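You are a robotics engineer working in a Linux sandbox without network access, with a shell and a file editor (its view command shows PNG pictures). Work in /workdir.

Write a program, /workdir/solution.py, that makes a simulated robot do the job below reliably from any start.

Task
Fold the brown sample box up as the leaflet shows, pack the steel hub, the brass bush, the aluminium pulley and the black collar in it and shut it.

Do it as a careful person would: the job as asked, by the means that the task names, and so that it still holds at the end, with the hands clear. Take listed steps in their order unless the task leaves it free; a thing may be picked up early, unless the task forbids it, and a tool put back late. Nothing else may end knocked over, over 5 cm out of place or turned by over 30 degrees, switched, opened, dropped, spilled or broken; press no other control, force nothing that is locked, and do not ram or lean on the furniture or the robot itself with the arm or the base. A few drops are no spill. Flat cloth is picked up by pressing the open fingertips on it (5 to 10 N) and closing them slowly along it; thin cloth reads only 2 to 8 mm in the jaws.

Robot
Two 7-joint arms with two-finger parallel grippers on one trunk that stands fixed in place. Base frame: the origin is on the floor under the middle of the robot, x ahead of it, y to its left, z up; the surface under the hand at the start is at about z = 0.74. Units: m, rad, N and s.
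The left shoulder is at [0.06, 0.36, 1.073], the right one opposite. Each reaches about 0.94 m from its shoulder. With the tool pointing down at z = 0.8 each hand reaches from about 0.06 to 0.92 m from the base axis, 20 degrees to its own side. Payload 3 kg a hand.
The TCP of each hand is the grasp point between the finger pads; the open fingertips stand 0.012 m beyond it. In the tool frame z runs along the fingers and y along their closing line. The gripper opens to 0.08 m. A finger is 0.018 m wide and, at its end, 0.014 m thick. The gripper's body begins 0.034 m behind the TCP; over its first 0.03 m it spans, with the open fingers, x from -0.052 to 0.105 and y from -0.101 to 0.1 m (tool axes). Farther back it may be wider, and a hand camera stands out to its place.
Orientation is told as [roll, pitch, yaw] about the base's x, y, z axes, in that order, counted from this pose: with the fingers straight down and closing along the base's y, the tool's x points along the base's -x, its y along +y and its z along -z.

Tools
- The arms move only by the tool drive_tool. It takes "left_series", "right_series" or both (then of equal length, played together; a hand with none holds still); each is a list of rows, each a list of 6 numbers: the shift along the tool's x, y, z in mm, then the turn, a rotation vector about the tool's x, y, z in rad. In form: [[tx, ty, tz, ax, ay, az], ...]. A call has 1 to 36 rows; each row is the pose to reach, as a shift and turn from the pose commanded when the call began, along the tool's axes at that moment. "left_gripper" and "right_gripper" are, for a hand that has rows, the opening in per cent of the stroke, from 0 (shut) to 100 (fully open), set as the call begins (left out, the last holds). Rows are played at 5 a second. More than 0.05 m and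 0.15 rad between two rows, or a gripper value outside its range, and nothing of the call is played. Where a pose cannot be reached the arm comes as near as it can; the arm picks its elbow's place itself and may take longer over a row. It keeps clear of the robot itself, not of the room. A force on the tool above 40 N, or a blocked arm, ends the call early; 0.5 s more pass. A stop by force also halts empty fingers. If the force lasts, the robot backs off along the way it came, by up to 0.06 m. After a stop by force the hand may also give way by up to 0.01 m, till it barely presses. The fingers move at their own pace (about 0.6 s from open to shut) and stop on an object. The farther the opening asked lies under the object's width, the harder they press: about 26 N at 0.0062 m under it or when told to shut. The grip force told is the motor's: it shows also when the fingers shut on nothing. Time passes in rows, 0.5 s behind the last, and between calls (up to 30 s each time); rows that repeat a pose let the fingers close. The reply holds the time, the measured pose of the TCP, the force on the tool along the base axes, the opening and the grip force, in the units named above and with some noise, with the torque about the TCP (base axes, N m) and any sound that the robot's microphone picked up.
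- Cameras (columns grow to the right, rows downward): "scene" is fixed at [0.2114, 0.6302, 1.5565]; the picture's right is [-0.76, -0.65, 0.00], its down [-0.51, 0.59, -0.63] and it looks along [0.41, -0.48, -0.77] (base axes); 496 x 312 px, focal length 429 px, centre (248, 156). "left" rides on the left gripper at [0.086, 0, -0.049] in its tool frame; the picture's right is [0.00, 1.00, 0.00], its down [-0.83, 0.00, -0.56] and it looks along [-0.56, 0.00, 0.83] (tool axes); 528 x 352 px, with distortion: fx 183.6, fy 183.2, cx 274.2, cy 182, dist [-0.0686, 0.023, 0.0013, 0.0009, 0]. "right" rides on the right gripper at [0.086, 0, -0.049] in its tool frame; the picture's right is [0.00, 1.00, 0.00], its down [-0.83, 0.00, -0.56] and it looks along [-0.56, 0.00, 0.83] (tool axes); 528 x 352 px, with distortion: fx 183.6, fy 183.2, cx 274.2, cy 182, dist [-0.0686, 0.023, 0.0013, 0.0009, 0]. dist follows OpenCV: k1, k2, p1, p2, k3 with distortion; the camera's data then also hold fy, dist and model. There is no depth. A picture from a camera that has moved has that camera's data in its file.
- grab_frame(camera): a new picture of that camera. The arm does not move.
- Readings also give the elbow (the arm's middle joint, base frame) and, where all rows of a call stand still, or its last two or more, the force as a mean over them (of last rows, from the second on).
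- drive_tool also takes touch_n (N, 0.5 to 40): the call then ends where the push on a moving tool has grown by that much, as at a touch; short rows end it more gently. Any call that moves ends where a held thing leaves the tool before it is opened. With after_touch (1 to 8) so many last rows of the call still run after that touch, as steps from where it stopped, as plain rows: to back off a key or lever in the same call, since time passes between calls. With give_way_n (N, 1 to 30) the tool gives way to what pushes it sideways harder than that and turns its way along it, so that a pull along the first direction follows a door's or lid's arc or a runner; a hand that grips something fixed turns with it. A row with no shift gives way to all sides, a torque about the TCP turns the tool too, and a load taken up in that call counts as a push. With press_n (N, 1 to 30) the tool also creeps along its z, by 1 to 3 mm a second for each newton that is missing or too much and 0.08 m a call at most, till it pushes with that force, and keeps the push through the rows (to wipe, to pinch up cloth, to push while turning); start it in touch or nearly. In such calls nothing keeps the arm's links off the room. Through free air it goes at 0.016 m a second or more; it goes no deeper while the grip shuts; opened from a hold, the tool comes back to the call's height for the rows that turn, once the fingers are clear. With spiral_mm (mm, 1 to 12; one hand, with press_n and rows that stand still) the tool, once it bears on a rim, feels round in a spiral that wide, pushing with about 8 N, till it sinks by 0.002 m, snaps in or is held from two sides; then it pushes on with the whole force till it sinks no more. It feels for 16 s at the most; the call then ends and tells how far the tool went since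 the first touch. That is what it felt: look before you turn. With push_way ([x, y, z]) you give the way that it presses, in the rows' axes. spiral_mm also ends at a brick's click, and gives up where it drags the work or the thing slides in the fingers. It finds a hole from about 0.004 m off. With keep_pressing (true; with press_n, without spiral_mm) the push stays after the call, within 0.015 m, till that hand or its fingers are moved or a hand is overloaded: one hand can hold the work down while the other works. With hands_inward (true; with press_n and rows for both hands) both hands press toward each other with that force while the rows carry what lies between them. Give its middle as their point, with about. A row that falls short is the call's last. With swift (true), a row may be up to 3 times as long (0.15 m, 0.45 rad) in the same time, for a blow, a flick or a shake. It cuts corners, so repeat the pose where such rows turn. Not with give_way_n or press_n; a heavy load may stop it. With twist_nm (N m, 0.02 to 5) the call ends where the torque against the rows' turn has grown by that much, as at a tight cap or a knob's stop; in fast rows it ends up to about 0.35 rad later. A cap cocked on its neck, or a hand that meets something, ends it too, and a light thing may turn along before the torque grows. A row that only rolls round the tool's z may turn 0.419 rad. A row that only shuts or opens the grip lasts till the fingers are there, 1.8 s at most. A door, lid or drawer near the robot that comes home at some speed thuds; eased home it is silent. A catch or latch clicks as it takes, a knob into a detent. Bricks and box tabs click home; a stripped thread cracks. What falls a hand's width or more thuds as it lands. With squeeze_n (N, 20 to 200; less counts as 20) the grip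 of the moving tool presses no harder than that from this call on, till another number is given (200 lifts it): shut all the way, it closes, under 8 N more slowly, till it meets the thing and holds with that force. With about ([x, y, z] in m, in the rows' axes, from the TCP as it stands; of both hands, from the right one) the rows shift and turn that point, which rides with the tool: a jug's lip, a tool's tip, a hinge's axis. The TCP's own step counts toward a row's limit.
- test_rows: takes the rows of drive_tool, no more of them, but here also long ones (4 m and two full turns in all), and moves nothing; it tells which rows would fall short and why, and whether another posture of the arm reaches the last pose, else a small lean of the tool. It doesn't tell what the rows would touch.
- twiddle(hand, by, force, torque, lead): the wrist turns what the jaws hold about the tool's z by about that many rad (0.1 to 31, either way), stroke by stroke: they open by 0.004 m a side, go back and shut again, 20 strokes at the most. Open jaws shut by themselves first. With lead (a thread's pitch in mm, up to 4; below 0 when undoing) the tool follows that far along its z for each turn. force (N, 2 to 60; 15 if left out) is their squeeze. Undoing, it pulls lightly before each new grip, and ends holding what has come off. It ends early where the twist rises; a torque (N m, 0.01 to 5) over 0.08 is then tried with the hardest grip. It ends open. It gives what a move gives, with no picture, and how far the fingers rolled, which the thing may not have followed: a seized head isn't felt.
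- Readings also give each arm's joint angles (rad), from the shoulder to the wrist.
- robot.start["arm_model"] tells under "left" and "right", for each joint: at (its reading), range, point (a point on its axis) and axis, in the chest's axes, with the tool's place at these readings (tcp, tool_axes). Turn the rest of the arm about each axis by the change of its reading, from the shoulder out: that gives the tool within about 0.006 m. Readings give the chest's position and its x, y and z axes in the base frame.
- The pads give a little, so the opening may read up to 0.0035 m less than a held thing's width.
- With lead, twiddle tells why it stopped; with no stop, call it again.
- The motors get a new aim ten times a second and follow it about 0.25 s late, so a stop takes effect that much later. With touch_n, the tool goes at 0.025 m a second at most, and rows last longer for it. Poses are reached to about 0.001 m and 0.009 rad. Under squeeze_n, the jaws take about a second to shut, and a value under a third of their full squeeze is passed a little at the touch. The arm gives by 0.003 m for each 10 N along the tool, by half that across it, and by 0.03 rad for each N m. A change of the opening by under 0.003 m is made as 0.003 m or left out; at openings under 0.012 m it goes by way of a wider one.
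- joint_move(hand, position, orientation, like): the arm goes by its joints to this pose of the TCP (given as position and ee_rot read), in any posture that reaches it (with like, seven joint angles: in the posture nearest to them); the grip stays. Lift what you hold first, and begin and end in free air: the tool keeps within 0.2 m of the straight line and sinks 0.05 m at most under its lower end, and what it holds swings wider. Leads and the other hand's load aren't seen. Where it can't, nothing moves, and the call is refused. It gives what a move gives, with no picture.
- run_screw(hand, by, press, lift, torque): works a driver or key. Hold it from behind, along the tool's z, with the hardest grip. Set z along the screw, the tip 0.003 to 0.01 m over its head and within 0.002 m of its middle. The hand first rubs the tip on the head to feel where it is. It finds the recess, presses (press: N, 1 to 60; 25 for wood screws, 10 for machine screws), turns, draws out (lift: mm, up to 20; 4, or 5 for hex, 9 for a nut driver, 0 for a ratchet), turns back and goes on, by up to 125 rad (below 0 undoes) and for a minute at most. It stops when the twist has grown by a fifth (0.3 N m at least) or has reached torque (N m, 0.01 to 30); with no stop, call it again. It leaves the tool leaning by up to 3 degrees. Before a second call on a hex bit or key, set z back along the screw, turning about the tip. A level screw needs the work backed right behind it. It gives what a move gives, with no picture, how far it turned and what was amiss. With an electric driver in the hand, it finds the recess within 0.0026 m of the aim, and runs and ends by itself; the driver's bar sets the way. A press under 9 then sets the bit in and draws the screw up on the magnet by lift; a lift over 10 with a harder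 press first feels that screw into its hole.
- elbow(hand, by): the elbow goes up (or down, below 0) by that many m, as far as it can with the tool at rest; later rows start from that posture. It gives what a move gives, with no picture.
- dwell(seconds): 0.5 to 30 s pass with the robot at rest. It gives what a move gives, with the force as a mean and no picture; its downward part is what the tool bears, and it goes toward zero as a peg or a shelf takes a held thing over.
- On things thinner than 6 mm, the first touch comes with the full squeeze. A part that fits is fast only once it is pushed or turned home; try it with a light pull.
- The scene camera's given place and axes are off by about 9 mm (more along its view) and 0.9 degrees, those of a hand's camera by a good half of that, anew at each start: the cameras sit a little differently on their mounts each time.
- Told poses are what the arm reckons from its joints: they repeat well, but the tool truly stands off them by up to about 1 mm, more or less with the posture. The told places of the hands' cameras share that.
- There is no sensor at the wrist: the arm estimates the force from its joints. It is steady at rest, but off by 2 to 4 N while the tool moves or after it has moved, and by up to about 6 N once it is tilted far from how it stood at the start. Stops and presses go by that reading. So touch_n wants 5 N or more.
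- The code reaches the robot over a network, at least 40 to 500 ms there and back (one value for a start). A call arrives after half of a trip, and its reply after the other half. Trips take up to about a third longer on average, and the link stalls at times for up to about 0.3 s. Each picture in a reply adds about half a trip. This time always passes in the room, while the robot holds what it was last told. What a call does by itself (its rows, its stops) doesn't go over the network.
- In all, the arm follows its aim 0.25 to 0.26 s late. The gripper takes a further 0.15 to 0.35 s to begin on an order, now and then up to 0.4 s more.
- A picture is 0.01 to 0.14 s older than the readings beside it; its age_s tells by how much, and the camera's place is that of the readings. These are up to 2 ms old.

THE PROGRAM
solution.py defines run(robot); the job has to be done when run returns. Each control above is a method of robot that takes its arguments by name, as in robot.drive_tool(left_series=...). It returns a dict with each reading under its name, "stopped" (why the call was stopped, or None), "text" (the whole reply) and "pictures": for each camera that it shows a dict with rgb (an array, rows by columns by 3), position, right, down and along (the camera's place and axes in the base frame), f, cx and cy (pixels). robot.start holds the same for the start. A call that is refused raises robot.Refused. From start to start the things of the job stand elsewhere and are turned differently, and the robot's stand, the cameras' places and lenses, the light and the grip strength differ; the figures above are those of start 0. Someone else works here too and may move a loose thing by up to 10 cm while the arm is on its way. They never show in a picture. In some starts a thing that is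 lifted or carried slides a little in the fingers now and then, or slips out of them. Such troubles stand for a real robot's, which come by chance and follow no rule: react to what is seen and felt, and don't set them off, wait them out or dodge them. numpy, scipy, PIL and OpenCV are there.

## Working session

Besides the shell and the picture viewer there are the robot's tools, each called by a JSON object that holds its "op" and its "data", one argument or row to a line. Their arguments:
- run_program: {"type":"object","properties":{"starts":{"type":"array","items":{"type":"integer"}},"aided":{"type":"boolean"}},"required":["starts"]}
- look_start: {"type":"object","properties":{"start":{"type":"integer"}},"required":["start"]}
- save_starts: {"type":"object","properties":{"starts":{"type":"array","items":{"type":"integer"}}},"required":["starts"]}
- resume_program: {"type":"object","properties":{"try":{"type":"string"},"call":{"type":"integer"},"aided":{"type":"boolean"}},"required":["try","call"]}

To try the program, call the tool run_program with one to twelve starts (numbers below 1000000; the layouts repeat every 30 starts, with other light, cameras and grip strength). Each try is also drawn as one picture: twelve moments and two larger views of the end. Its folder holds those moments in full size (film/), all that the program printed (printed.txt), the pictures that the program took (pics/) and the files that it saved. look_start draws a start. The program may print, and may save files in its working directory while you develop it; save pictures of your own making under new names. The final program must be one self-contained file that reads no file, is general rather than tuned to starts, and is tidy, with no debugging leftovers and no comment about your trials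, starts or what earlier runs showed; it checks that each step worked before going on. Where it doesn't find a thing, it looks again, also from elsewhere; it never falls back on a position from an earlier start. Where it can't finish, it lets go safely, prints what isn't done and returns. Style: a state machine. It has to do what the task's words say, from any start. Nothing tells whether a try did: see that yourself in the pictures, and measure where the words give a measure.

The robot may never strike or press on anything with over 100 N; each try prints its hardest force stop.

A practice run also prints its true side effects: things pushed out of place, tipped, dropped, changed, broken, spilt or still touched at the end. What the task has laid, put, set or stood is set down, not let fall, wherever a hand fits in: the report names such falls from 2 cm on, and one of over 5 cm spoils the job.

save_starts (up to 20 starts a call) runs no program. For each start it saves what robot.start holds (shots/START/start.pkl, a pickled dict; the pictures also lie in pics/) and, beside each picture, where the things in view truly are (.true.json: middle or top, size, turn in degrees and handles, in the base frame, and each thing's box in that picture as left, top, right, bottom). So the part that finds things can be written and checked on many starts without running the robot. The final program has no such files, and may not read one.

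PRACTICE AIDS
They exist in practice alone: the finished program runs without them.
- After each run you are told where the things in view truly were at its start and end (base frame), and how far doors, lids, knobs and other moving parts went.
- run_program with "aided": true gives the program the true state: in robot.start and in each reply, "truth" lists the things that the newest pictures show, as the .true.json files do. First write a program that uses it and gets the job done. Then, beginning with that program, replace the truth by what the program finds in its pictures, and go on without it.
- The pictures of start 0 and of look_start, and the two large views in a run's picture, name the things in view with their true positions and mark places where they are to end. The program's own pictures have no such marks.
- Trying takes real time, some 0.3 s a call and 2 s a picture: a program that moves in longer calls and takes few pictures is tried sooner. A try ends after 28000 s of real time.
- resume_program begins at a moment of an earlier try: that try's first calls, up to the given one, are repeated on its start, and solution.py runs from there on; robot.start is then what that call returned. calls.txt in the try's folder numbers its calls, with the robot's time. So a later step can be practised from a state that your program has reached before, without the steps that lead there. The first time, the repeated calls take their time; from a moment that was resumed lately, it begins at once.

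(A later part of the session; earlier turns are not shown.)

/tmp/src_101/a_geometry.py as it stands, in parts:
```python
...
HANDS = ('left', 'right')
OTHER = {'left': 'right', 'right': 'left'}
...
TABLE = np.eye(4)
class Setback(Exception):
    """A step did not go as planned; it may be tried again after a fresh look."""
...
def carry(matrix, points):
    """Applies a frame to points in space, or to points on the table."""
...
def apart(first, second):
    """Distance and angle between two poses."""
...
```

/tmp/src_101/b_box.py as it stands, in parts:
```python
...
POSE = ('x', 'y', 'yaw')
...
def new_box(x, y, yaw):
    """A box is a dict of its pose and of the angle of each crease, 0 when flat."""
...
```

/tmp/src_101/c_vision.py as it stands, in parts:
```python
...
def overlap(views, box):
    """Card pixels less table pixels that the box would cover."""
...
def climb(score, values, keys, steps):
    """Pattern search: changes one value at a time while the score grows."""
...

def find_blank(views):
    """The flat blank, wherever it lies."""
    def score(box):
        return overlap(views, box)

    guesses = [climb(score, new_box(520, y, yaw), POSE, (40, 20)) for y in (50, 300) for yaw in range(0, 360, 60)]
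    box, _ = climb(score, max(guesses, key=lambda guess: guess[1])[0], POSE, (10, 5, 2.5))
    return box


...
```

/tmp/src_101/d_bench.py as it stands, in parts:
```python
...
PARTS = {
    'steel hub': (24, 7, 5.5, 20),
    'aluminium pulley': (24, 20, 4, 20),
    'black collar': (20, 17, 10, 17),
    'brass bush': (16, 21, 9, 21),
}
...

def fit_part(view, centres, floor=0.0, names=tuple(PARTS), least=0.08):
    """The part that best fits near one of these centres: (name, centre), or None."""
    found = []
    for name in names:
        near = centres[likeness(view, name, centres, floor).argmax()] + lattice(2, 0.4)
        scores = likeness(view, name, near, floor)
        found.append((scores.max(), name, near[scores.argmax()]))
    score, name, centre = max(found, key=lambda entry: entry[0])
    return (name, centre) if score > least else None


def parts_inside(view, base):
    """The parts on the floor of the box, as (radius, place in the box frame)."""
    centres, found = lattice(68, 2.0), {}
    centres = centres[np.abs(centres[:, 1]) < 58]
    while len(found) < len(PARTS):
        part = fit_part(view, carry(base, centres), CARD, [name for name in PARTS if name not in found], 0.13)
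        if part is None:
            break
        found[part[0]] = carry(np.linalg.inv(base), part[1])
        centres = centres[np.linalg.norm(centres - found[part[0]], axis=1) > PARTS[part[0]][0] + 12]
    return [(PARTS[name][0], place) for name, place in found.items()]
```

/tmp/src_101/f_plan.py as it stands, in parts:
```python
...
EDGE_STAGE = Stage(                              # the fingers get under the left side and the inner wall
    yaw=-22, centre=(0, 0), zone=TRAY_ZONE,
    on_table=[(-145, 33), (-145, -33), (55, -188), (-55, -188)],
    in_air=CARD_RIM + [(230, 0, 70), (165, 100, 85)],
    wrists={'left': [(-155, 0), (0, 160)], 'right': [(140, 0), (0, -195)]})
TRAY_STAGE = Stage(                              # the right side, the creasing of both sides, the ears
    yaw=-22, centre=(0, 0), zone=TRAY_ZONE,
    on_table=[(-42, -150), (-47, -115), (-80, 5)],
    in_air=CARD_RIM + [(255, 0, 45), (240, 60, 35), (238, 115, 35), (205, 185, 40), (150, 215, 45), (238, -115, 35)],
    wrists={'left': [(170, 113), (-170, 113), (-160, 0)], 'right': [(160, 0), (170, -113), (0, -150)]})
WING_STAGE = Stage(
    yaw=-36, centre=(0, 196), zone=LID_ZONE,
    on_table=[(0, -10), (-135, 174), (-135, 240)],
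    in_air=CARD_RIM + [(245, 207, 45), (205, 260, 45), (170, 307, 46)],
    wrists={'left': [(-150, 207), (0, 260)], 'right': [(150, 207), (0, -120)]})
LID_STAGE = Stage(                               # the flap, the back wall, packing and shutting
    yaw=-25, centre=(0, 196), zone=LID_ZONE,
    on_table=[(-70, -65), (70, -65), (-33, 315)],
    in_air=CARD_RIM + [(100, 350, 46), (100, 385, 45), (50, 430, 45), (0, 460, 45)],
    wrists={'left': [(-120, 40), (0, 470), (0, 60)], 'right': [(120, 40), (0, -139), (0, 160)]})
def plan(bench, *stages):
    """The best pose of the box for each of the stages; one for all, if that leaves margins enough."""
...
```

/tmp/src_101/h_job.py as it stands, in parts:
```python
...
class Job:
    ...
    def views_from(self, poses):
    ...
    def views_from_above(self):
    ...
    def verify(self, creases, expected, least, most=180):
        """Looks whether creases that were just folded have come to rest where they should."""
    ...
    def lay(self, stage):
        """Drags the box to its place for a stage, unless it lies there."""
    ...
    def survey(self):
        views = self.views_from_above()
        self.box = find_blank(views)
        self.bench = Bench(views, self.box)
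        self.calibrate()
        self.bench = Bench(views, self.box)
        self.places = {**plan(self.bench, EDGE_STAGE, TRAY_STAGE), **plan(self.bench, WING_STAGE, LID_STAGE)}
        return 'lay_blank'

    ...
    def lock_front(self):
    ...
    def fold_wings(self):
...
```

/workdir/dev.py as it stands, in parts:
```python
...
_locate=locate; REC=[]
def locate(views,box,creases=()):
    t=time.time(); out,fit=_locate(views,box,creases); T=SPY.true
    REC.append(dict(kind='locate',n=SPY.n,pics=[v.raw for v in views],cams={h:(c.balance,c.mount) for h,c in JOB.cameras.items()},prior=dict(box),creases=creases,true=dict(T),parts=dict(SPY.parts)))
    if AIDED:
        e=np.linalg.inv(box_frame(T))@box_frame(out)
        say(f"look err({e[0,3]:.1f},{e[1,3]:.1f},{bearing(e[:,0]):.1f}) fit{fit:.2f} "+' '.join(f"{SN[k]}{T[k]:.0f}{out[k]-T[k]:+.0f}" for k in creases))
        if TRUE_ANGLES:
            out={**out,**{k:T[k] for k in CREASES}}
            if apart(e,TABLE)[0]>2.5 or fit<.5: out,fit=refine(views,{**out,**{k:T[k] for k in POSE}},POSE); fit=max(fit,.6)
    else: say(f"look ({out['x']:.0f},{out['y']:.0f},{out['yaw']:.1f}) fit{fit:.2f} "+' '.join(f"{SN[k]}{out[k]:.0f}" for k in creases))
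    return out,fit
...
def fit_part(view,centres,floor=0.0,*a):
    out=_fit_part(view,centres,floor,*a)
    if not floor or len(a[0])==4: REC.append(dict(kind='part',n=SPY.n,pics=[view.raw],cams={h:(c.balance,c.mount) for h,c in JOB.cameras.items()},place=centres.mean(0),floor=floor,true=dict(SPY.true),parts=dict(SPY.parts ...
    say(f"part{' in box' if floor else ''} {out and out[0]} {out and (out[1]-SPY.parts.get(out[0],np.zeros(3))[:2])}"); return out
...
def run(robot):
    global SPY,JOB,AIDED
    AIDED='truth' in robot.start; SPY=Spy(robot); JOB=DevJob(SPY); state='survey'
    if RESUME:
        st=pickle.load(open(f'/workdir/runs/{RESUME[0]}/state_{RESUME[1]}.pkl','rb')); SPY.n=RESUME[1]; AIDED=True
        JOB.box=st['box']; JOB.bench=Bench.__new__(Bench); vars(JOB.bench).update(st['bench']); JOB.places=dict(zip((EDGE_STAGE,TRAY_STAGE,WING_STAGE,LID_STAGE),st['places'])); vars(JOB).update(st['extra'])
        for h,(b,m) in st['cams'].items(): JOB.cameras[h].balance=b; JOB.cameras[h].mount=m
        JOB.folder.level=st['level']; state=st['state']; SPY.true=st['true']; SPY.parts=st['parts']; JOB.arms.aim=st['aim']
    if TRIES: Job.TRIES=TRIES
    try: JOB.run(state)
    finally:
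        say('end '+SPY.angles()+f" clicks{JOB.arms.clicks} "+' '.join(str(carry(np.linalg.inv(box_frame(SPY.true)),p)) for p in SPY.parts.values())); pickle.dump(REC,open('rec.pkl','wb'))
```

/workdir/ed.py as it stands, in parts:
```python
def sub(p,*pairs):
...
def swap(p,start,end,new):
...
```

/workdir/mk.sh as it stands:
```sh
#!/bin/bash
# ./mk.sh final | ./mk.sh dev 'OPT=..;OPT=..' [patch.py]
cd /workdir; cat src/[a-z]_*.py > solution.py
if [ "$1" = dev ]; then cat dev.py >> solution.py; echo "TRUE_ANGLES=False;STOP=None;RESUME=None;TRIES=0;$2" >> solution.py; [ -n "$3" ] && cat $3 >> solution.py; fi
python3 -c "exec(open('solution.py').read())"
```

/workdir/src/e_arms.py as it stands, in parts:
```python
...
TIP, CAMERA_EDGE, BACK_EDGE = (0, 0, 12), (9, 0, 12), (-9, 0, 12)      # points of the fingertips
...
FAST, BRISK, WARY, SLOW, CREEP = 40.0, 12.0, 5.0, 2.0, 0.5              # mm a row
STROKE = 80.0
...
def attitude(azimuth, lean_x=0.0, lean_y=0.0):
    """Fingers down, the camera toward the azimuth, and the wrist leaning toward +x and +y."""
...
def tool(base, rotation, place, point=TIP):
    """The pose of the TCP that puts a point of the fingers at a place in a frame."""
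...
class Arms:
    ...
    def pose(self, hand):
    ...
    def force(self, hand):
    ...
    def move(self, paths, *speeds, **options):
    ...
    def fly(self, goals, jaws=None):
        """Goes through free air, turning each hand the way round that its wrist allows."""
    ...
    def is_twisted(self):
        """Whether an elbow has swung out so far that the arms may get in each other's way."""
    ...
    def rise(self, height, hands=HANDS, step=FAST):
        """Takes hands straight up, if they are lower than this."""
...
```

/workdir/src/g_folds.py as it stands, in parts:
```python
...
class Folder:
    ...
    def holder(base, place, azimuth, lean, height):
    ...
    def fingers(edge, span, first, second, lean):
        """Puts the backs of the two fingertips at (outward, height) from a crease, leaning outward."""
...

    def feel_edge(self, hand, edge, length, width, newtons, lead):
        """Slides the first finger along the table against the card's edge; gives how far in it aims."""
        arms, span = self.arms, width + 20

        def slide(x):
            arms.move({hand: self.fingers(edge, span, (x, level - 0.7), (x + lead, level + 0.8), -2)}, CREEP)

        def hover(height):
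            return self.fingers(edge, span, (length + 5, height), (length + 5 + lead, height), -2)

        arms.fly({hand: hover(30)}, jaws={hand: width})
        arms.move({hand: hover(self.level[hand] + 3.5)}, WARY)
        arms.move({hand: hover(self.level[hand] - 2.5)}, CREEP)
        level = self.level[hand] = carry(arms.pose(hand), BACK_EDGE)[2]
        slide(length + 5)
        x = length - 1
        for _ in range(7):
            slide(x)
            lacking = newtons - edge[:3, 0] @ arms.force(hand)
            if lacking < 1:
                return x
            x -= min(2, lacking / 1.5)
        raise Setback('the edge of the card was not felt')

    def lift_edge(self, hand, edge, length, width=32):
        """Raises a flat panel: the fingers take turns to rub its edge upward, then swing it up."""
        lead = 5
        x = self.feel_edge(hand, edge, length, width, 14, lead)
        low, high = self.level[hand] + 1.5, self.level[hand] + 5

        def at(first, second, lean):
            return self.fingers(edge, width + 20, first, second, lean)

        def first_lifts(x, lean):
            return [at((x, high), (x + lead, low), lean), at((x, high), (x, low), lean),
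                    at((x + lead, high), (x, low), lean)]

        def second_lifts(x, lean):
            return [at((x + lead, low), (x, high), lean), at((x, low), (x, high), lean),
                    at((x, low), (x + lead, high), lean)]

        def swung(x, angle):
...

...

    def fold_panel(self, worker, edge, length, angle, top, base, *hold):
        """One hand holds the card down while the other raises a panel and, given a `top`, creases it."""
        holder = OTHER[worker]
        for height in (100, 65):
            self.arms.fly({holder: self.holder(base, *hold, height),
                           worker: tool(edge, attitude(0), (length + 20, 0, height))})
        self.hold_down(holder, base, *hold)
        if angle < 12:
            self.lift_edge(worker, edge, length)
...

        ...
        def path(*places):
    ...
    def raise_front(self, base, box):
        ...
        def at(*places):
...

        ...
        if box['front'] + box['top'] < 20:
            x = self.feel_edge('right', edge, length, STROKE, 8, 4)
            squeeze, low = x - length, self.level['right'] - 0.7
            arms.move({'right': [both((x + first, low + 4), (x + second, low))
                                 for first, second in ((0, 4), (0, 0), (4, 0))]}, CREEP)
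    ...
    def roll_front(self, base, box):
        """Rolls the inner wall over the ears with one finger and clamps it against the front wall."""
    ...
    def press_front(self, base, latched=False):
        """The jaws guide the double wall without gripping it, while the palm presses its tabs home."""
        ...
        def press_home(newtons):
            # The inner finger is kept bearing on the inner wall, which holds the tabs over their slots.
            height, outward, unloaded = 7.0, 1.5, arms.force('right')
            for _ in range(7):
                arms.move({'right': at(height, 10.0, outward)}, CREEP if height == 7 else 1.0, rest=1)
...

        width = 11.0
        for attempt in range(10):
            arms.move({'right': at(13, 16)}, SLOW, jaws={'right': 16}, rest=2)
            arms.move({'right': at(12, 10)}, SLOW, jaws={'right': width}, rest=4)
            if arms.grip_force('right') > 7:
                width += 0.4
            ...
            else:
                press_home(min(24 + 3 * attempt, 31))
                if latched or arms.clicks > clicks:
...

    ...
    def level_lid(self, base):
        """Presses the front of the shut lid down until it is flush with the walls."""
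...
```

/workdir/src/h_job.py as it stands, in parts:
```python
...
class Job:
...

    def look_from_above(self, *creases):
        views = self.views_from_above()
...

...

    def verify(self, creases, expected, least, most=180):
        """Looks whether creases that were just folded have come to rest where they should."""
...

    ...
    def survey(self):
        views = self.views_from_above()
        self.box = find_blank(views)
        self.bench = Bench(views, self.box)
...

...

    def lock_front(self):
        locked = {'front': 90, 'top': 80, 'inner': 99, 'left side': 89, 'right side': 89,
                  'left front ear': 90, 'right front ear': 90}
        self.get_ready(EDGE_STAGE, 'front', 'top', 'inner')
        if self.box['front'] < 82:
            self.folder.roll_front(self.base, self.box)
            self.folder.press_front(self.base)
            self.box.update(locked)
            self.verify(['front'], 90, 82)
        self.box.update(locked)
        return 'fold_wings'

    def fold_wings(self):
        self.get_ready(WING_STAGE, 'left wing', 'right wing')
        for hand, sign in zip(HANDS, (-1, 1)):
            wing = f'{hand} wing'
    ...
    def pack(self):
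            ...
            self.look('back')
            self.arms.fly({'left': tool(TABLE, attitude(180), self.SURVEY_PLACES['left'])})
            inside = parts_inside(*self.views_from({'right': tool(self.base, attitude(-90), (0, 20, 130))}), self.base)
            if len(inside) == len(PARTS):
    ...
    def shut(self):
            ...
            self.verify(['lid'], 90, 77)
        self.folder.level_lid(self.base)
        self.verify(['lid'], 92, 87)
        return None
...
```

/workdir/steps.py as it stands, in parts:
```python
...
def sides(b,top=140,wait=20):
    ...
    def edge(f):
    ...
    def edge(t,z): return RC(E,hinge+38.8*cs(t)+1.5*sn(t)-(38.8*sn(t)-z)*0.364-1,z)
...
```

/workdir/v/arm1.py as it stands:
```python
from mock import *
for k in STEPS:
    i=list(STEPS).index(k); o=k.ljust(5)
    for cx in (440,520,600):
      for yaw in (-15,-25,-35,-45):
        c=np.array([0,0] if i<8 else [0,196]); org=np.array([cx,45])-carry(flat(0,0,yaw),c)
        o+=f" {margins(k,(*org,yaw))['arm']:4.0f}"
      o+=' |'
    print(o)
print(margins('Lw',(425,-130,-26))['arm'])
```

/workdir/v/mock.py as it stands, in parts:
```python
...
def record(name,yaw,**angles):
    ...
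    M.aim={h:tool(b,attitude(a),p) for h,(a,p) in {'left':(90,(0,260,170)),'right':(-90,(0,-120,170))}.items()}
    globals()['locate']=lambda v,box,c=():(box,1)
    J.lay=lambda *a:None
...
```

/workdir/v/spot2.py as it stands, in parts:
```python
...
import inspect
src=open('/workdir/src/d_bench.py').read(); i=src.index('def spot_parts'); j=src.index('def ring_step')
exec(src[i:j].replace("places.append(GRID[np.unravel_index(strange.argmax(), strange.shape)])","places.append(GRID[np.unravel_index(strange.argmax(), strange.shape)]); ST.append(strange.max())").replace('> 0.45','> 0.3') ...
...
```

```bash
cd /workdir; cat > /tmp/e2.py <<'E'
import sys; sys.path.insert(0,'/workdir')
from ed import *
G='/workdir/src/g_folds.py'; H='/workdir/src/h_job.py'; C='/workdir/src/c_vision.py'; D='/workdir/src/d_bench.py'; F='/workdir/src/f_plan.py'
swap(G,"    def feel_edge(self","    def lift_edge(self",'''    def feel_edge(self, hand, edge, length, width, newtons, lead):
        """Slides the first finger along the table against the card's edge.

        Gives the aim that bears on the edge with that force, as (distance from the crease, height of the table).
        """
        arms, span = self.arms, width + 20

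        def height():
            return carry(arms.pose(hand), BACK_EDGE)[2]

        def hover(z):
            return self.fingers(edge, span, (length + 5, z), (length + 5 + lead, z), -2)

        def slide(x, z):
            arms.move({hand: self.fingers(edge, span, (x, z - 0.7), (x + lead, z + 0.8), -2)}, CREEP)

        arms.fly({hand: hover(30)}, jaws={hand: width})
        arms.move({hand: hover(self.level[hand] + 3.5)}, WARY)
        arms.move({hand: hover(self.level[hand] - 2.5)}, CREEP)
        level = self.level[hand] = height()
        slide(length + 5, level)
        x = length - 1
        for _ in range(7):
            slide(x, level)
            level -= np.clip(height() - self.level[hand] - 1.2, 0, 1)      # pushing makes the hand ride up
            lacking = newtons - edge[:3, 0] @ arms.force(hand)
            if lacking < 1:
                return x, level
            x -= min(2, lacking / 1.5)
        raise Setback('the edge of the card was not felt')

''')
sub(G,("""        x = self.feel_edge(hand, edge, length, width, 14, lead)
        low, high = self.level[hand] + 1.5, self.level[hand] + 5
""","""        x, level = self.feel_edge(hand, edge, length, width, 14, lead)
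        low, high = level + 1.5, level + 5
"""),("""            x = self.feel_edge('right', edge, length, STROKE, 8, 4)
            squeeze, low = x - length, self.level['right'] - 0.7
""","""            x, level = self.feel_edge('right', edge, length, STROKE, 8, 4)
            squeeze, low = x - length, level - 0.7
"""),("""        holder = OTHER[worker]
        for height in (100, 65):
            self.arms.fly({holder: self.holder(base, *hold, height),
                           worker: tool(edge, attitude(0), (length + 20, 0, height))})
""","""        holder = OTHER[worker]
        # The worker hovers as near as it will come, so that the holding arm makes room while it can still move.
        for height, outward in ((100, 20), (65, -22)):
            self.arms.fly({holder: self.holder(base, *hold, height),
                           worker: tool(edge, attitude(0), (length + outward, 0, height))})
"""),("""            arms.move({'right': at(12, 10)}, SLOW, jaws={'right': width}, rest=4)
""","""            arms.move({'right': at(12, 10)}, SLOW, jaws={'right': width}, rest=10)
"""),("""            height, outward, unloaded = 7.0, 1.5, arms.force('right')
""","""            height, outward, unloaded = 7.0, 2.0, arms.force('right')
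"""),("press_home(min(24 + 3 * attempt, 31))","press_home(min(23 + 2 * attempt, 31))"),
("""        width = 11.0
        for attempt""","""        width = 11.2
        for attempt"""))
sub(D,("names=tuple(PARTS), least=0.08):","names=tuple(PARTS)):"),("if score > least else None","if score > 0.22 else None"),
 ("if name not in found], 0.13)","if name not in found])"))
swap(C,"def find_blank(views)","def locate(",'''def search(views, box):
    """A box of this shape, wherever it lies."""
    def score(trial):
        return overlap(views, trial)

    guesses = [climb(score, {**box, 'x': 520, 'y': y, 'yaw': yaw}, POSE, (40, 20))
               for y in (-150, 50, 300) for yaw in range(0, 360, 60)]
    return climb(score, max(guesses, key=lambda guess: guess[1])[0], POSE, (10, 5, 2.5))[0]


''')
sub(F,("yaw=-36, centre=(0, 196)","yaw=-39, centre=(0, 196)"))
swap(H,"    def look_from_above(self","    def verify(self",'''    def stand_aside(self, hand):
        self.arms.fly({hand: tool(TABLE, attitude(180), self.SURVEY_PLACES[hand])})

    def measure(self, views, guesses, creases):
        """Takes over the best of the boxes that the guesses lead to; gives how well it fits."""
        self.box, fit = max((locate(views, guess, creases) for guess in guesses),
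                            key=lambda found: overlap(views, found[0]))
        return fit

    def look_from_above(self, *creases):
        views, expected = self.views_from_above(), self.box
        if (self.measure(views, [expected], creases) < 0.5
                and self.measure(views, [expected, search(views, expected)], creases) < 0.2):
            self.box = expected
            raise Setback('the box was not seen')
        return views

    def look(self, *creases, shapes=({},)):
        """Measures the box's pose and the named creases, from its ends or, once the lid is up, from its sides."""
        def poses(**stands):
            return {hand: tool(self.base, attitude(azimuth), place) for hand, (azimuth, place) in stands.items()}

        if self.arms.is_twisted():
            self.views_from_above()
        if self.box['back'] < 20:
            views = self.views_from(poses(left=(90, (0, 260, 170)), right=(-90, (0, -120, 170))))
        else:
            self.arms.rise(190)
            stands = poses(left=(180, (-140, 40, 190)), right=(0, (140, 40, 190)))
            nearest_first = sorted(HANDS, key=lambda hand: apart(self.arms.aim[hand], self.base)[0])
            views = [self.views_from({hand: stands[hand]})[0] for hand in nearest_first]
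        if self.measure(views, [{**self.box, **shape} for shape in shapes], creases) < 0.5:
            self.look_from_above(*creases)

''')
swap(H,"    def lock_front(self","    def fold_wings(self",'''    def lock_front(self):
        raised, sprung_back = {'front': 30, 'top': 27, 'inner': 0}, {'front': 52, 'top': 36, 'inner': 72}
        locked = {'front': 90, 'top': 80, 'inner': 99, 'left side': 89, 'right side': 89,
                  'left front ear': 90, 'right front ear': 90}
        self.look('front', shapes=(raised, sprung_back))
        if self.box['front'] < 82:
            self.lay(EDGE_STAGE)
            self.folder.roll_front(self.base, self.box)
            self.folder.press_front(self.base)
            self.box.update(locked)
            self.verify(['front'], 90, 82)
        self.box.update(locked)
        return 'fold_wings'

''')
sub(H,("self.box = find_blank(views)","self.box = search(views, new_box(0, 0, 0))"),
("            self.arms.fly({'left': tool(TABLE, attitude(180), self.SURVEY_PLACES['left'])})\n","            self.stand_aside('left')\n"),
("        self.folder.level_lid(self.base)\n","        self.stand_aside('left')\n        self.folder.level_lid(self.base)\n"))
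sub('/workdir/dev.py',("if not floor or len(a[0])==4:","if not floor or len(a[0])==4:"))
E
python3 /tmp/e2.py; grep -n "def apart" -A5 src/a_geometry.py; grep -n 'find_blank' -r src v/*.py dev.py | head; cd v; python3 arm1.py | head -20; cat plan2.py | head -30
```

```text
79:def apart(first, second):
80-    """Distance and angle between two poses."""
81-    turn = Rotation.from_matrix(first[:3, :3].T @ second[:3, :3]).magnitude()
82-    return np.linalg.norm(first[:3, 3] - second[:3, 3]), np.degrees(turn)
83-
84-
from mock import *
from lay import things,loadpic
import lib,pickle,os
if not os.path.exists('/workdir/v/all_benches.pkl'):
    best=pickle.load(open('/workdir/v/benches.pkl','rb')); out={}
    for s in range(30):
        th=things(s); F=lib.truebox(dict(truth=list(th.values()))); box=new_box(F[0,3]*1000,F[1,3]*1000,bearing(F[:2,0]))
        V=[View(Camera(),loadpic(f'/workdir/shots/{s}/pics/000_{h}')) for h in HANDS]
        p=loadpic(f'/workdir/shots/{s}/pics/000_scene'); p['fy']=p['f']; p['dist']=np.zeros(5); c=Camera(); c.balance=np.ones(3,np.float32); sv=View(c,p)
        b=Bench(V,box)
        uv=sv.project(np.dstack([GRID,0*GRID[...,0]])); t=cv2.GaussianBlur(sample(sv.tint,uv),(0,0),1.5); ok=sv.holds(uv); ref=np.median(t[ok&(b.margins>20)&(t<0.1)])
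        blue=ok&(t<ref+0.05); cnt=blue[:,(GRID[0,:,1]>-250)&(GRID[0,:,1]<500)].sum(1); x0=GRID[np.flatnonzero(cnt>40)[0],0,0]
        y0=GRID[b.margins>0][:,1].min()
        top=(GRID[...,0]>=x0)&(GRID[...,0]<x0+700)&(GRID[...,1]>=y0); b.margins=distance_to(~top)-distance_to(top)
        ns=blue|(Bench(V,box).rooms>0)&(b.margins>0); card=distance_to(covered([edge_points(panel_frames(box))[:, :2]])) < 12
        st=cv2.morphologyEx((~ns&~card&(GRID[...,0]>x0+330)&(GRID[...,1]>y0+120)).astype(np.uint8),cv2.MORPH_OPEN,disc(14))>0; b.rooms=distance_to(st)-distance_to(~st)
        out[s]=(best.get(s,vars(b)),box,[np.array(th[n]['centre'][:2])*1000 for n in PARTS])
    pickle.dump(out,open('/workdir/v/all_benches.pkl','wb'))
ALL=pickle.load(open('/workdir/v/all_benches.pkl','rb'))
G={EDGE_STAGE:'Ls F lock',TRAY_STAGE:'Rs cl cr Ef Eb',WING_STAGE:'Lw Rw',LID_STAGE:'Fl B shut'}
for s,(bv,box,parts) in ALL.items():
    if sys.argv[1:] and str(s) not in sys.argv[1:]: continue
    b=Bench.__new__(Bench); vars(b).update(bv); P={**plan(b,EDGE_STAGE,TRAY_STAGE),**plan(b,WING_STAGE,LID_STAGE)}; o=f'{s}'; prev=None; bx=dict(box); fr=[]
    for i,(st,pose) in enumerate(P.items()):
        o+=' | '+('=' if prev is not None and (prev==pose).all() else ','.join(f'{v:.0f}' for v in pose))+f" s{st.slack(b,pose[None])[0]:.0f}"
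        n=0
        try:
            while apart(box_frame(bx),flat(*pose))[0]>1 and n<8:
                h,pt,az,f=choose_drag(bx,route(bx,pose,b),b); bx.update(x=f[-1][0,3],y=f[-1][1,3],yaw=bearing(f[-1][:,0])); n+=1
            if n>1: o+=f' d{n}'Traceback (most recent call last):
  File "/workdir/v/arm1.py", line 1, in <module>
    from mock import *
  File "/workdir/v/mock.py", line 33, in <module>
    REC={k:record(n,-30,**a) for k,(n,a) in STEPS.items()}
           ~~~~~~^^^^^^^^^^^
  File "/workdir/v/mock.py", line 27, in record
    try: getattr(J,name)()
         ~~~~~~~~~~~~~~~^^
  File "<string>", line 1599, in fold_sides
  File "<string>", line 1403, in look
  File "<string>", line 1377, in measure
  File "<string>", line 1378, in <lambda>
  File "<string>", line 274, in overlap
  File "<string>", line 274, in <genexpr>
AttributeError: 'NoneType' object has no attribute 'evidence'
```

```bash
cd /workdir; sed -i "s/    globals()\['locate'\]=lambda v,box,c=():(box,1)/    globals()['locate']=lambda v,box,c=():(box,1); globals()['overlap']=lambda *a:0/" v/mock.py; cd v; python3 arm1.py | head -20; timeout 500 python3 plan2.py | cut -c1-200; cd ..; ./mk.sh dev 'TRIES=3'
```

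```text
Ls       5   20   34   48 |   -2   13   28   42 |   -7    8   22   37 |
Rs       2   16   29   42 |   -4   10   23   37 |   -9    5   18   32 |
cl      33   48   61   71 |   26   41   55   64 |   21   35   49   59 |
cr      54   65   63   52 |   49   60   60   49 |   45   56   57   46 |
Ef      50   35   21    7 |   46   31   16    3 |   42   27   13   -2 |
Eb      25   12   -1  -14 |   19    6   -7  -21 |   15    1  -12  -26 |
F       43   56   70   69 |   32   51   64   63 |   21   42   59   59 |
lock    53   40   27   14 |   49   36   23   10 |   46   33   19    6 |
Lw     -13    2   16   29 |  -22   -4   10   23 |  -30  -10    4   18 |
Rw     -17   -3   11   25 |  -23  -10    4   18 |  -28  -15   -1   13 |
Fl       6   -6  -19  -32 |    1  -12  -24  -38 |   -3  -16  -29  -42 |
B       98  114  122  125 |   92  109  119  124 |   88  104  117  123 |
shut    28   52   68   87 |   16   44   63   80 |    4   34   58   75 |
-1.9210490904839048
0 | 580,68,-24 s24 | = s24 Eb:a1 | 532,-156,-36 s21 Lw:a-1 Rw:a-7 | = s24 Fl:a-28
1 | 548,52,-21 s36 | = s36 Rs:a3 | 484,-124,-33 s27 Lw:a2 Rw:a-4 | = s27 Fl:a-25
2 | 436,28,-24 s35 | = s35 | 412,-124,-33 s28 Rw:a1 | = s26 Fl:a-21
3 | 492,52,-21 s37 | = s37 | 468,-124,-33 s27 Lw:a3 Rw:a-3l8 | = s27 Fl:a-24
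4 | 460,44,-21 s37 | = s37 | 436,-124,-33 s27 Lw:a5 Rw:a-1l12 | = s27 Fl:a-23
5 | 548,52,-21 s36 | 476,84,-15 s31 Rs:a4 | 412,-108,-39 s38 Rw:l9 | 492,-124,-24 s36 Fl:a-14
6 | 588,52,-15 s27 d4 Ls:a-5 F:l9 | 516,60,-15 s28 Rs:a-2 | 452,-108,-39 s36 | 532,-92,-21 s33 Fl:a-16
7 | 492,52,-21 s37 | = s37 | 468,-124,-33 s27 Lw:a3 Rw:a-3 | = s27 Fl:a-24
8 | 500,28,-21 s32 | = s32 Rs:a4 | 444,-124,-33 s27 Lw:a4 Rw:a-1 | = s26 Fl:a-23
9 | 484,36,-15 s24 Ls:a0 | 404,4,-12 s12 Rs:a-3 | 436,-172,-48 s29 | 436,-132,-21 s32 Fl:a-6
10 | 628,-4,-27 s32 d4 Ls:a3 | 572,36,-18 s28 Rs:a-4 | 500,-124,-42 s36 Rw:a5 | 596,-132,-27 s37 Fl:a-21
11 | 572,60,-21 s36 | 484,100,-15 s32 Rs:a5 | 484,-132,-33 s22 Lw:a1 Rw:a-5l6 | = s20 Fl:a-24l15 B:l12
12 | 532,52,-21 s37 | = s37 Rs:a4 | 468,-124,-33 s27 Lw:a3 Rw:a-3 | = s27 Fl:a-24
13 | 500,28,-24 s36 | = s36 | 468,-124,-33 s27 Lw:a3 Rw:a-3 | = s27 Fl:a-24
14 | 596,36,-24 s36 | 532,84,-18 s34 Rs:a3 | 468,-100,-39 s37 | 540,-140,-27 s37 Fl:a-18
15 | 548,100,-18 s30 | 500,12,-24 s32 Eb:l1 | 420,-108,-39 s37 | 500,-92,-21 s33 Fl:a-14
16 | 580,36,-18 s24 Ls:a-2 | = s25 Rs:a-5 | 532,-156,-36 s21 Lw:a-1 Rw:a-7 | = s23 Fl:a-28
17 | 580,76,-24 s28 | = s27 Eb:a0 | 532,-156,-36 s21 Lw:a-1 Rw:a-7 | = s24 Fl:a-28
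18 | 500,52,-21 s37 | = s37 | 468,-124,-33 s27 Lw:a3 Rw:a-3 | = s27 Fl:a-24
19 | 532,28,-24 s36 | = s36 | 476,-124,-33 s27 Lw:a2 Rw:a-3 | = s27 Fl:a-25
20 | 580,28,-18 s24 Ls:a-3 | = s22 Rs:a-5 Eb:l2 | 524,-140,-30 s20 Lw:a-5 Rw:a-11 | = s24 Fl:a-21
21 | 436,-4,-27 s32 | = s32 | 388,-92,-27 s23 Rw:a0 | = s24 Fl:a-16
22 | 524,28,-24 s36 | = s36 | 468,-124,-33 s27 Lw:a3 Rw:a-3 | = s27 Fl:a-24
23 | 492,52,-21 s37 d3 | = s37 | 468,-124,-33 s27 Lw:a3 Rw:a-3 | = s27 Fl:a-24
24 | 508,52,-21 s37 d3 | = s37 | 468,-124,-33 s27 Lw:a3 Rw:a-3 | = s27 Fl:a-24
25 | 548,84,-18 s34 Ls:a5 | 492,-28,-27 s26 | 412,-108,-39 s38 | 484,-100,-21 s33 Fl:a-13
26 | 460,44,-21 s37 d2 | = s37 | 452,-124,-33 s27 Lw:a4 Rw:a-2 | = s27 Fl:a-23
27 | 468,28,-24 s36 | = s36 | 444,-124,-33 s27 Lw:a4 Rw:a-1 | = s27 Fl:a-23
28 | 524,52,-21 s37 | = s37 Rs:a5l-7 cr:l6 Eb:l-29 | 468,-124,-33 s27 Lw:a3 Rw:a-3l-21 | = s27 Fl:a-24l11 B:l4
29 | 652,-28,-30 s30 Ls:a4 | 580,36,-15 s24 Rs:a-9 | 516,-148,-45 s32 Rw:a4 | 604,-108,-24 s35 Fl:a-20
```

```bash
cd /workdir; python3 - <<'E'
from ed import *
sub('src/g_folds.py',("((100, 20), (65, -22))","((100, 20), (65, -12))"))
sub('src/h_job.py',("{**plan(self.bench, EDGE_STAGE, TRAY_STAGE), **plan(self.bench, WING_STAGE, LID_STAGE)}","{**plan(self.bench, EDGE_STAGE, TRAY_STAGE), **plan(self.bench, WING_STAGE),\n                       **plan(self.bench, LID_STAGE)}"))
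sub('v/plan2.py',("**plan(b,WING_STAGE,LID_STAGE)","**plan(b,WING_STAGE),**plan(b,LID_STAGE)"))
E
cd v; timeout 500 python3 plan2.py 0 1 9 11 20 21 28 29| cut -c1-200; cd ..; ./mk.sh dev 'TRIES=3'
```

```text
0 | 580,68,-24 s24 | = s24 Eb:a1 | 476,-100,-39 s37 | 572,-140,-27 s37 Fl:a-13
1 | 548,52,-21 s36 | = s36 | 412,-108,-39 s38 | 572,-140,-27 s37 Fl:a-13
9 | 484,36,-15 s24 | 404,4,-12 s12 Rs:a3 | 436,-172,-48 s29 | 436,-132,-21 s32 Fl:a1
11 | 572,60,-21 s36 | 484,100,-15 s32 | 420,-108,-39 s37 | 500,-140,-27 s36 Fl:a-9
20 | 580,28,-18 s24 Ls:a4 | = s22 Rs:a1 Eb:l2 | 476,-100,-39 s37 | 540,-140,-24 s34 Fl:a-7
21 | 436,-4,-27 s32 | = s32 | 412,-108,-39 s38 | 412,-132,-24 s37 Fl:a-2
28 | 524,52,-21 s37 | = s37 Rs:l-7 cr:l6 Eb:l-29 | 412,-108,-39 s38 | 572,-140,-27 s37 Fl:a-13l-58 B:l-64 shut:l-37
29 | 652,-28,-30 s30 | 580,36,-15 s24 Rs:a-2 | 516,-148,-45 s32 | 604,-108,-24 s35 Fl:a-13
```

{"op": "run_program", "data": {
  "starts": [0,1,3,4,14,20,21,23,25,26,28,29],
  "aided": true
}}

```text
start 0: the program ran to its end; ended at 1907 s after 807 calls; force stops 1, the hardest at 40 N; side effects: none; picture: runs/103_start0/film.png
truly, at the start (base frame, m): brown sample box middle [0.58, 0.112, 0.741], turned -21.0 degrees; steel hub middle [0.698, -0.069, 0.75], turned 51.0 degrees; brown sample box inside top [0.58, 0.113, 0.743], turned -21.0 degrees; brass bush middle [0.492, -0.191, 0.75], turned 28.0 degrees; aluminium pulley middle [0.496, -0.099, 0.75], turned 89.0 degrees; black collar middle [0.604, -0.171, 0.748], turned 42.0 degrees; brown sample box left side middle [0.476, 0.151, 0.741], turned to 0.0 degrees (shut 90.0, open 0.0); brown sample box back wall middle [0.616, 0.206, 0.741], turned to -0.0 degrees (shut 90.0, open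 0.0); brown sample box front wall middle [0.544, 0.017, 0.741], turned to -0.0 degrees (shut 90.0, open 0.0); brown sample box left back ear middle [0.512, 0.245, 0.741], turned to 0.0 degrees (shut 90.0, open 0.0); brown sample box left front ear middle [0.44, 0.055, 0.741], turned to -0.0 degrees (shut 90.0, open 0.0); brown sample box wall top middle [0.534, -0.008, 0.741], turned to -0.0 degrees (shut 90.0, open 0.0); brown sample box right side middle [0.683, 0.072, 0.741], turned to 0.0 degrees (shut 90.0, open 0.0); brown sample box inner wall middle [0.525, -0.033, 0.741], turned to 0.0 degrees (shut 90.0, open 0.0); brown sample box right back ear middle [0.719, 0.166, 0.741], turned to 0.0 degrees (shut 90.0, open 0.0); brown sample box right front ear middle [0.647, -0.023, 0.741], turned to -0.0 degrees (shut 90.0, open 0.0)
truly, at the end (base frame, m): brown sample box left lid wing middle [0.496, -0.101, 0.771], turned to 90.8 degrees (shut 90.0, open 0.0); brown sample box right lid wing middle [0.638, -0.182, 0.771], turned to 91.3 degrees (shut 90.0, open 0.0); brown sample box left side middle [0.49, -0.102, 0.766], turned to 89.3 degrees (shut 90.0, open 0.0); brown sample box right side middle [0.641, -0.188, 0.766], turned to 89.3 degrees (shut 90.0, open 0.0); brown sample box lid middle [0.569, -0.139, 0.789], turned to 93.0 degrees (shut 90.0, open 0.0); brown sample box back wall middle [0.604, -0.078, 0.766], turned to 87.4 degrees (shut 90.0, open 0.0); brown sample box wall top middle [0.529, -0.209, 0.79], turned to 82.6 degrees (shut 90.0, open 0.0); brown sample box inner wall middle [0.531, -0.206, 0.767], turned to 96.4 degrees (shut 90.0, open 0.0); brown sample box front wall middle [0.527, -0.212, 0.766], turned to 89.4 degrees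 (shut 90.0, open 0.0)
truly, parts that move: brown sample box left side turns from 90 (shut) to 0 (open) degrees: 0 at the start, 0 to 142.3 on the way, 89.3 at the end; brown sample box back wall turns from 90 (shut) to 0 (open) degrees: -0 at the start, -1.9 to 90.5 on the way, 87.4 at the end; brown sample box front wall turns from 90 (shut) to 0 (open) degrees: -0 at the start, -0.8 to 91.9 on the way, 89.4 at the end; brown sample box left back ear turns from 90 (shut) to 0 (open) degrees: 0 at the start, -13.2 to 143.3 on the way, 89.4 at the end; brown sample box left front ear turns from 90 (shut) to 0 (open) degrees: -0 at the start, -12.9 to 142 on the way, 89.6 at the end; brown sample box wall top turns from 90 (shut) to 0 (open) degrees: -0 at the start, -0.2 to 82.7 on the way, 82.6 at the end; brown sample box right side turns from 90 (shut) to 0 (open) degrees: 0 at the start, 0 to 142.1 on the way, 89.3 at the end; brown sample box inner wall turns from 90 (shut) to 0 (open) degrees: 0 at the start, 0 to 121.5 on the way, 96.4 at the end
Setback while locking the inner wall: stopped in row 3 (right hand): the force on the tool passed its limit at 40 N (the readings 
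The box is folded, packed and shut.
[807] end Ls89 Rs89 Lf90 Rf90 Lb89 Rb89 F89 Top83 In96 B87 Lid93 Lw91 Rw91 Fl87 clicks2 [35.  29.5 13. ] [-36.2  28.9  13. ] [-41.

start 1: the program ran to its end; ended at 1745 s after 676 calls; force stops 0; side effects: none; picture: runs/103_start1/film.png
truly, at the start (base frame, m): brown sample box middle [0.664, 0.223, 0.741], turned 13.0 degrees; steel hub middle [0.481, -0.196, 0.75], turned 3.0 degrees; brown sample box inside top [0.664, 0.225, 0.743], turned 13.0 degrees; brass bush middle [0.643, 0.001, 0.75], turned -10.0 degrees; aluminium pulley middle [0.643, -0.072, 0.75], turned -78.0 degrees; black collar middle [0.503, 0.011, 0.748], turned 73.0 degrees; brown sample box left back ear middle [0.534, 0.296, 0.741], turned to 0.0 degrees (shut 90.0, open 0.0); brown sample box left side middle [0.556, 0.198, 0.741], turned to 0.0 degrees (shut 90.0, open 0.0); brown sample box left lid wing middle [0.522, 0.395, 0.741], turned to 0.0 degrees (shut 90.0, open 0.0); brown sample box left front ear middle [0.579, 0.099, 0.741], turned to -0.0 degrees (shut 90.0, open 0.0); brown sample box back wall middle [0.641, 0.321, 0.741], turned to -0.0 degrees (shut 90.0, open 0.0); brown sample box lid middle [0.62, 0.415, 0.741], turned to 0.0 degrees (shut 90.0, open 0.0); brown sample box inner wall middle [0.699, 0.072, 0.741], turned to 0.0 degrees (shut 90.0, open 0.0); brown sample box wall top middle [0.693, 0.098, 0.741], turned to -0.0 degrees (shut 90.0, open 0.0); brown sample box front wall middle [0.687, 0.125, 0.741], turned to -0.0 degrees (shut 90.0, open 0.0); brown sample box lid flap middle [0.6, 0.503, 0.741], turned to 0.0 degrees (shut 90.0, open 0.0)
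truly, at the end (base frame, m): brown sample box middle [0.562, -0.139, 0.741], turned -29.0 degrees; steel hub middle [0.546, -0.098, 0.753], turned 25.0 degrees; brown sample box inside top [0.563, -0.137, 0.743], turned -29.0 degrees; brass bush middle [0.583, -0.181, 0.753], turned -88.0 degrees; aluminium pulley middle [0.517, -0.148, 0.753], turned 173.0 degrees; black collar middle [0.61, -0.131, 0.751], turned -25.0 degrees; brown sample box left lid wing middle [0.565, 0.037, 0.837], turned to 91.9 degrees (shut 90.0, open 0.0); brown sample box lid flap middle [0.665, 0.05, 0.889], turned to 57.4 degrees (shut 90.0, open 0.0)
truly, parts that move: brown sample box left back ear turns from 90 (shut) to 0 (open) degrees: 0 at the start, -13.1 to 143.2 on the way, 84.9 at the end; brown sample box left side turns from 90 (shut) to 0 (open) degrees: 0 at the start, 0 to 142.3 on the way, 88.7 at the end; brown sample box left lid wing turns from 90 (shut) to 0 (open) degrees: 0 at the start, 0 to 154.1 on the way, 91.9 at the end; brown sample box left front ear turns from 90 (shut) to 0 (open) degrees: -0 at the start, -12.8 to 144.1 on the way, 89.6 at the end; brown sample box back wall turns from 90 (shut) to 0 (open) degrees: -0 at the start, -2.3 to 42.4 on the way, 42.2 at the end; brown sample box lid turns from 90 (shut) to 0 (open) degrees: 0 at the start, -0.3 to 10.8 on the way, -0 at the end; brown sample box inner wall turns from 90 (shut) to 0 (open) degrees: 0 at the start, 0 to 120.9 on the way, 99.1 at the end; brown sample box wall top turns from 90 (shut) to 0 (open) degrees: -0 at the start, -0.2 to 80.8 on the way, 79.9 at the end
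Setback while packing the parts: a part was not found
Setback while packing the parts: a part was not found
Setback while packing the parts: a part was not found
Not done: packing the parts, shutting the lid
[676] end Ls89 Rs89 Lf90 Rf90 Lb85 Rb85 F90 Top80 In99 B44 Lw92 Rw95 Fl57 clicks2 [-33.9  28.1  13. ] [ 38.7 -26.6  13. ] [-35.  -

start 3: the program ran to its end; ended at 1596 s after 645 calls; force stops 0; side effects: none; picture: runs/103_start3/film.png
truly, at the start (base frame, m): brown sample box middle [0.502, 0.18, 0.741], turned 19.0 degrees; steel hub middle [0.44, -0.061, 0.75], turned -78.0 degrees; brown sample box inside top [0.502, 0.182, 0.743], turned 19.0 degrees; brass bush middle [0.635, -0.007, 0.75], turned 103.0 degrees; aluminium pulley middle [0.655, -0.216, 0.75], turned 153.0 degrees; black collar middle [0.4, -0.269, 0.748], turned 99.0 degrees; brown sample box back wall middle [0.469, 0.276, 0.741], turned to -0.0 degrees (shut 90.0, open 0.0); brown sample box left back ear middle [0.365, 0.239, 0.741], turned to 0.0 degrees (shut 90.0, open 0.0); brown sample box lid middle [0.438, 0.366, 0.741], turned to 0.0 degrees (shut 90.0, open 0.0); brown sample box left side middle [0.398, 0.144, 0.741], turned to 0.0 degrees (shut 90.0, open 0.0); brown sample box right back ear middle [0.574, 0.311, 0.741], turned to 0.0 degrees (shut 90.0, open 0.0); brown sample box right side middle [0.607, 0.217, 0.741], turned to 0.0 degrees (shut 90.0, open 0.0); brown sample box left lid wing middle [0.342, 0.336, 0.741], turned to 0.0 degrees (shut 90.0, open 0.0); brown sample box right lid wing middle [0.531, 0.402, 0.741], turned to 0.0 degrees (shut 90.0, open 0.0); brown sample box front wall middle [0.536, 0.085, 0.741], turned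 to -0.0 degrees (shut 90.0, open 0.0); brown sample box left front ear middle [0.432, 0.047, 0.741], turned to -0.0 degrees (shut 90.0, open 0.0)
truly, at the end (base frame, m): brown sample box right lid wing middle [0.506, -0.162, 0.771], turned to 94.3 degrees (shut 90.0, open 0.0); brown sample box left lid wing middle [0.361, -0.088, 0.771], turned to 91.7 degrees (shut 90.0, open 0.0); brown sample box right side middle [0.509, -0.168, 0.766], turned to 89.2 degrees (shut 90.0, open 0.0); brown sample box left side middle [0.354, -0.09, 0.766], turned to 89.2 degrees (shut 90.0, open 0.0); brown sample box lid middle [0.435, -0.123, 0.789], turned to 92.8 degrees (shut 90.0, open 0.0); brown sample box back wall middle [0.467, -0.06, 0.766], turned to 87.4 degrees (shut 90.0, open 0.0); brown sample box wall top middle [0.399, -0.194, 0.79], turned to 81.1 degrees (shut 90.0, open 0.0); brown sample box inner wall middle [0.4, -0.191, 0.767], turned to 98.0 degrees (shut 90.0, open 0.0); brown sample box front wall middle [0.397, -0.197, 0.766], turned to 89.5 degrees (shut 90.0, open 0.0); leaflet middle [0.858, 0.172, 0.873], turned -76.0 degrees
truly, parts that move: brown sample box back wall turns from 90 (shut) to 0 (open) degrees: -0 at the start, -1 to 90.5 on the way, 87.4 at the end; brown sample box left back ear turns from 90 (shut) to 0 (open) degrees: 0 at the start, -14.4 to 142.5 on the way, 89.4 at the end; brown sample box lid turns from 90 (shut) to 0 (open) degrees: 0 at the start, -0.3 to 92.8 on the way, 92.8 at the end; brown sample box left side turns from 90 (shut) to 0 (open) degrees: 0 at the start, 0 to 142.9 on the way, 89.2 at the end; brown sample box right back ear turns from 90 (shut) to 0 (open) degrees: 0 at the start, -17.1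 to 141.4 on the way, 89.4 at the end; brown sample box right side turns from 90 (shut) to 0 (open) degrees: 0 at the start, 0 to 143.8 on the way, 89.2 at the end; brown sample box left lid wing turns from 90 (shut) to 0 (open) degrees: 0 at the start, 0 to 154.7 on the way, 91.7 at the end; brown sample box right lid wing turns from 90 (shut) to 0 (open) degrees: 0 at the start, 0 to 159.1 on the way, 94.3 at the end
Setback while packing the parts: stopped in row 4 (right hand): the held thing left the tool; the commanded pose is now the measur
The box is folded, packed and shut.
[645] end Ls89 Rs89 Lf90 Rf90 Lb89 Rb89 F90 Top81 In98 B87 Lid93 Lw92 Rw94 Fl87 clicks2 [ 34.1 -29.7  13. ] [-38.8  29.7  13. ] [-

start 4: the program ran to its end; ended at 1989 s after 748 calls; force stops 1, the hardest at 40 N; side effects: none; picture: runs/103_start4/film.png
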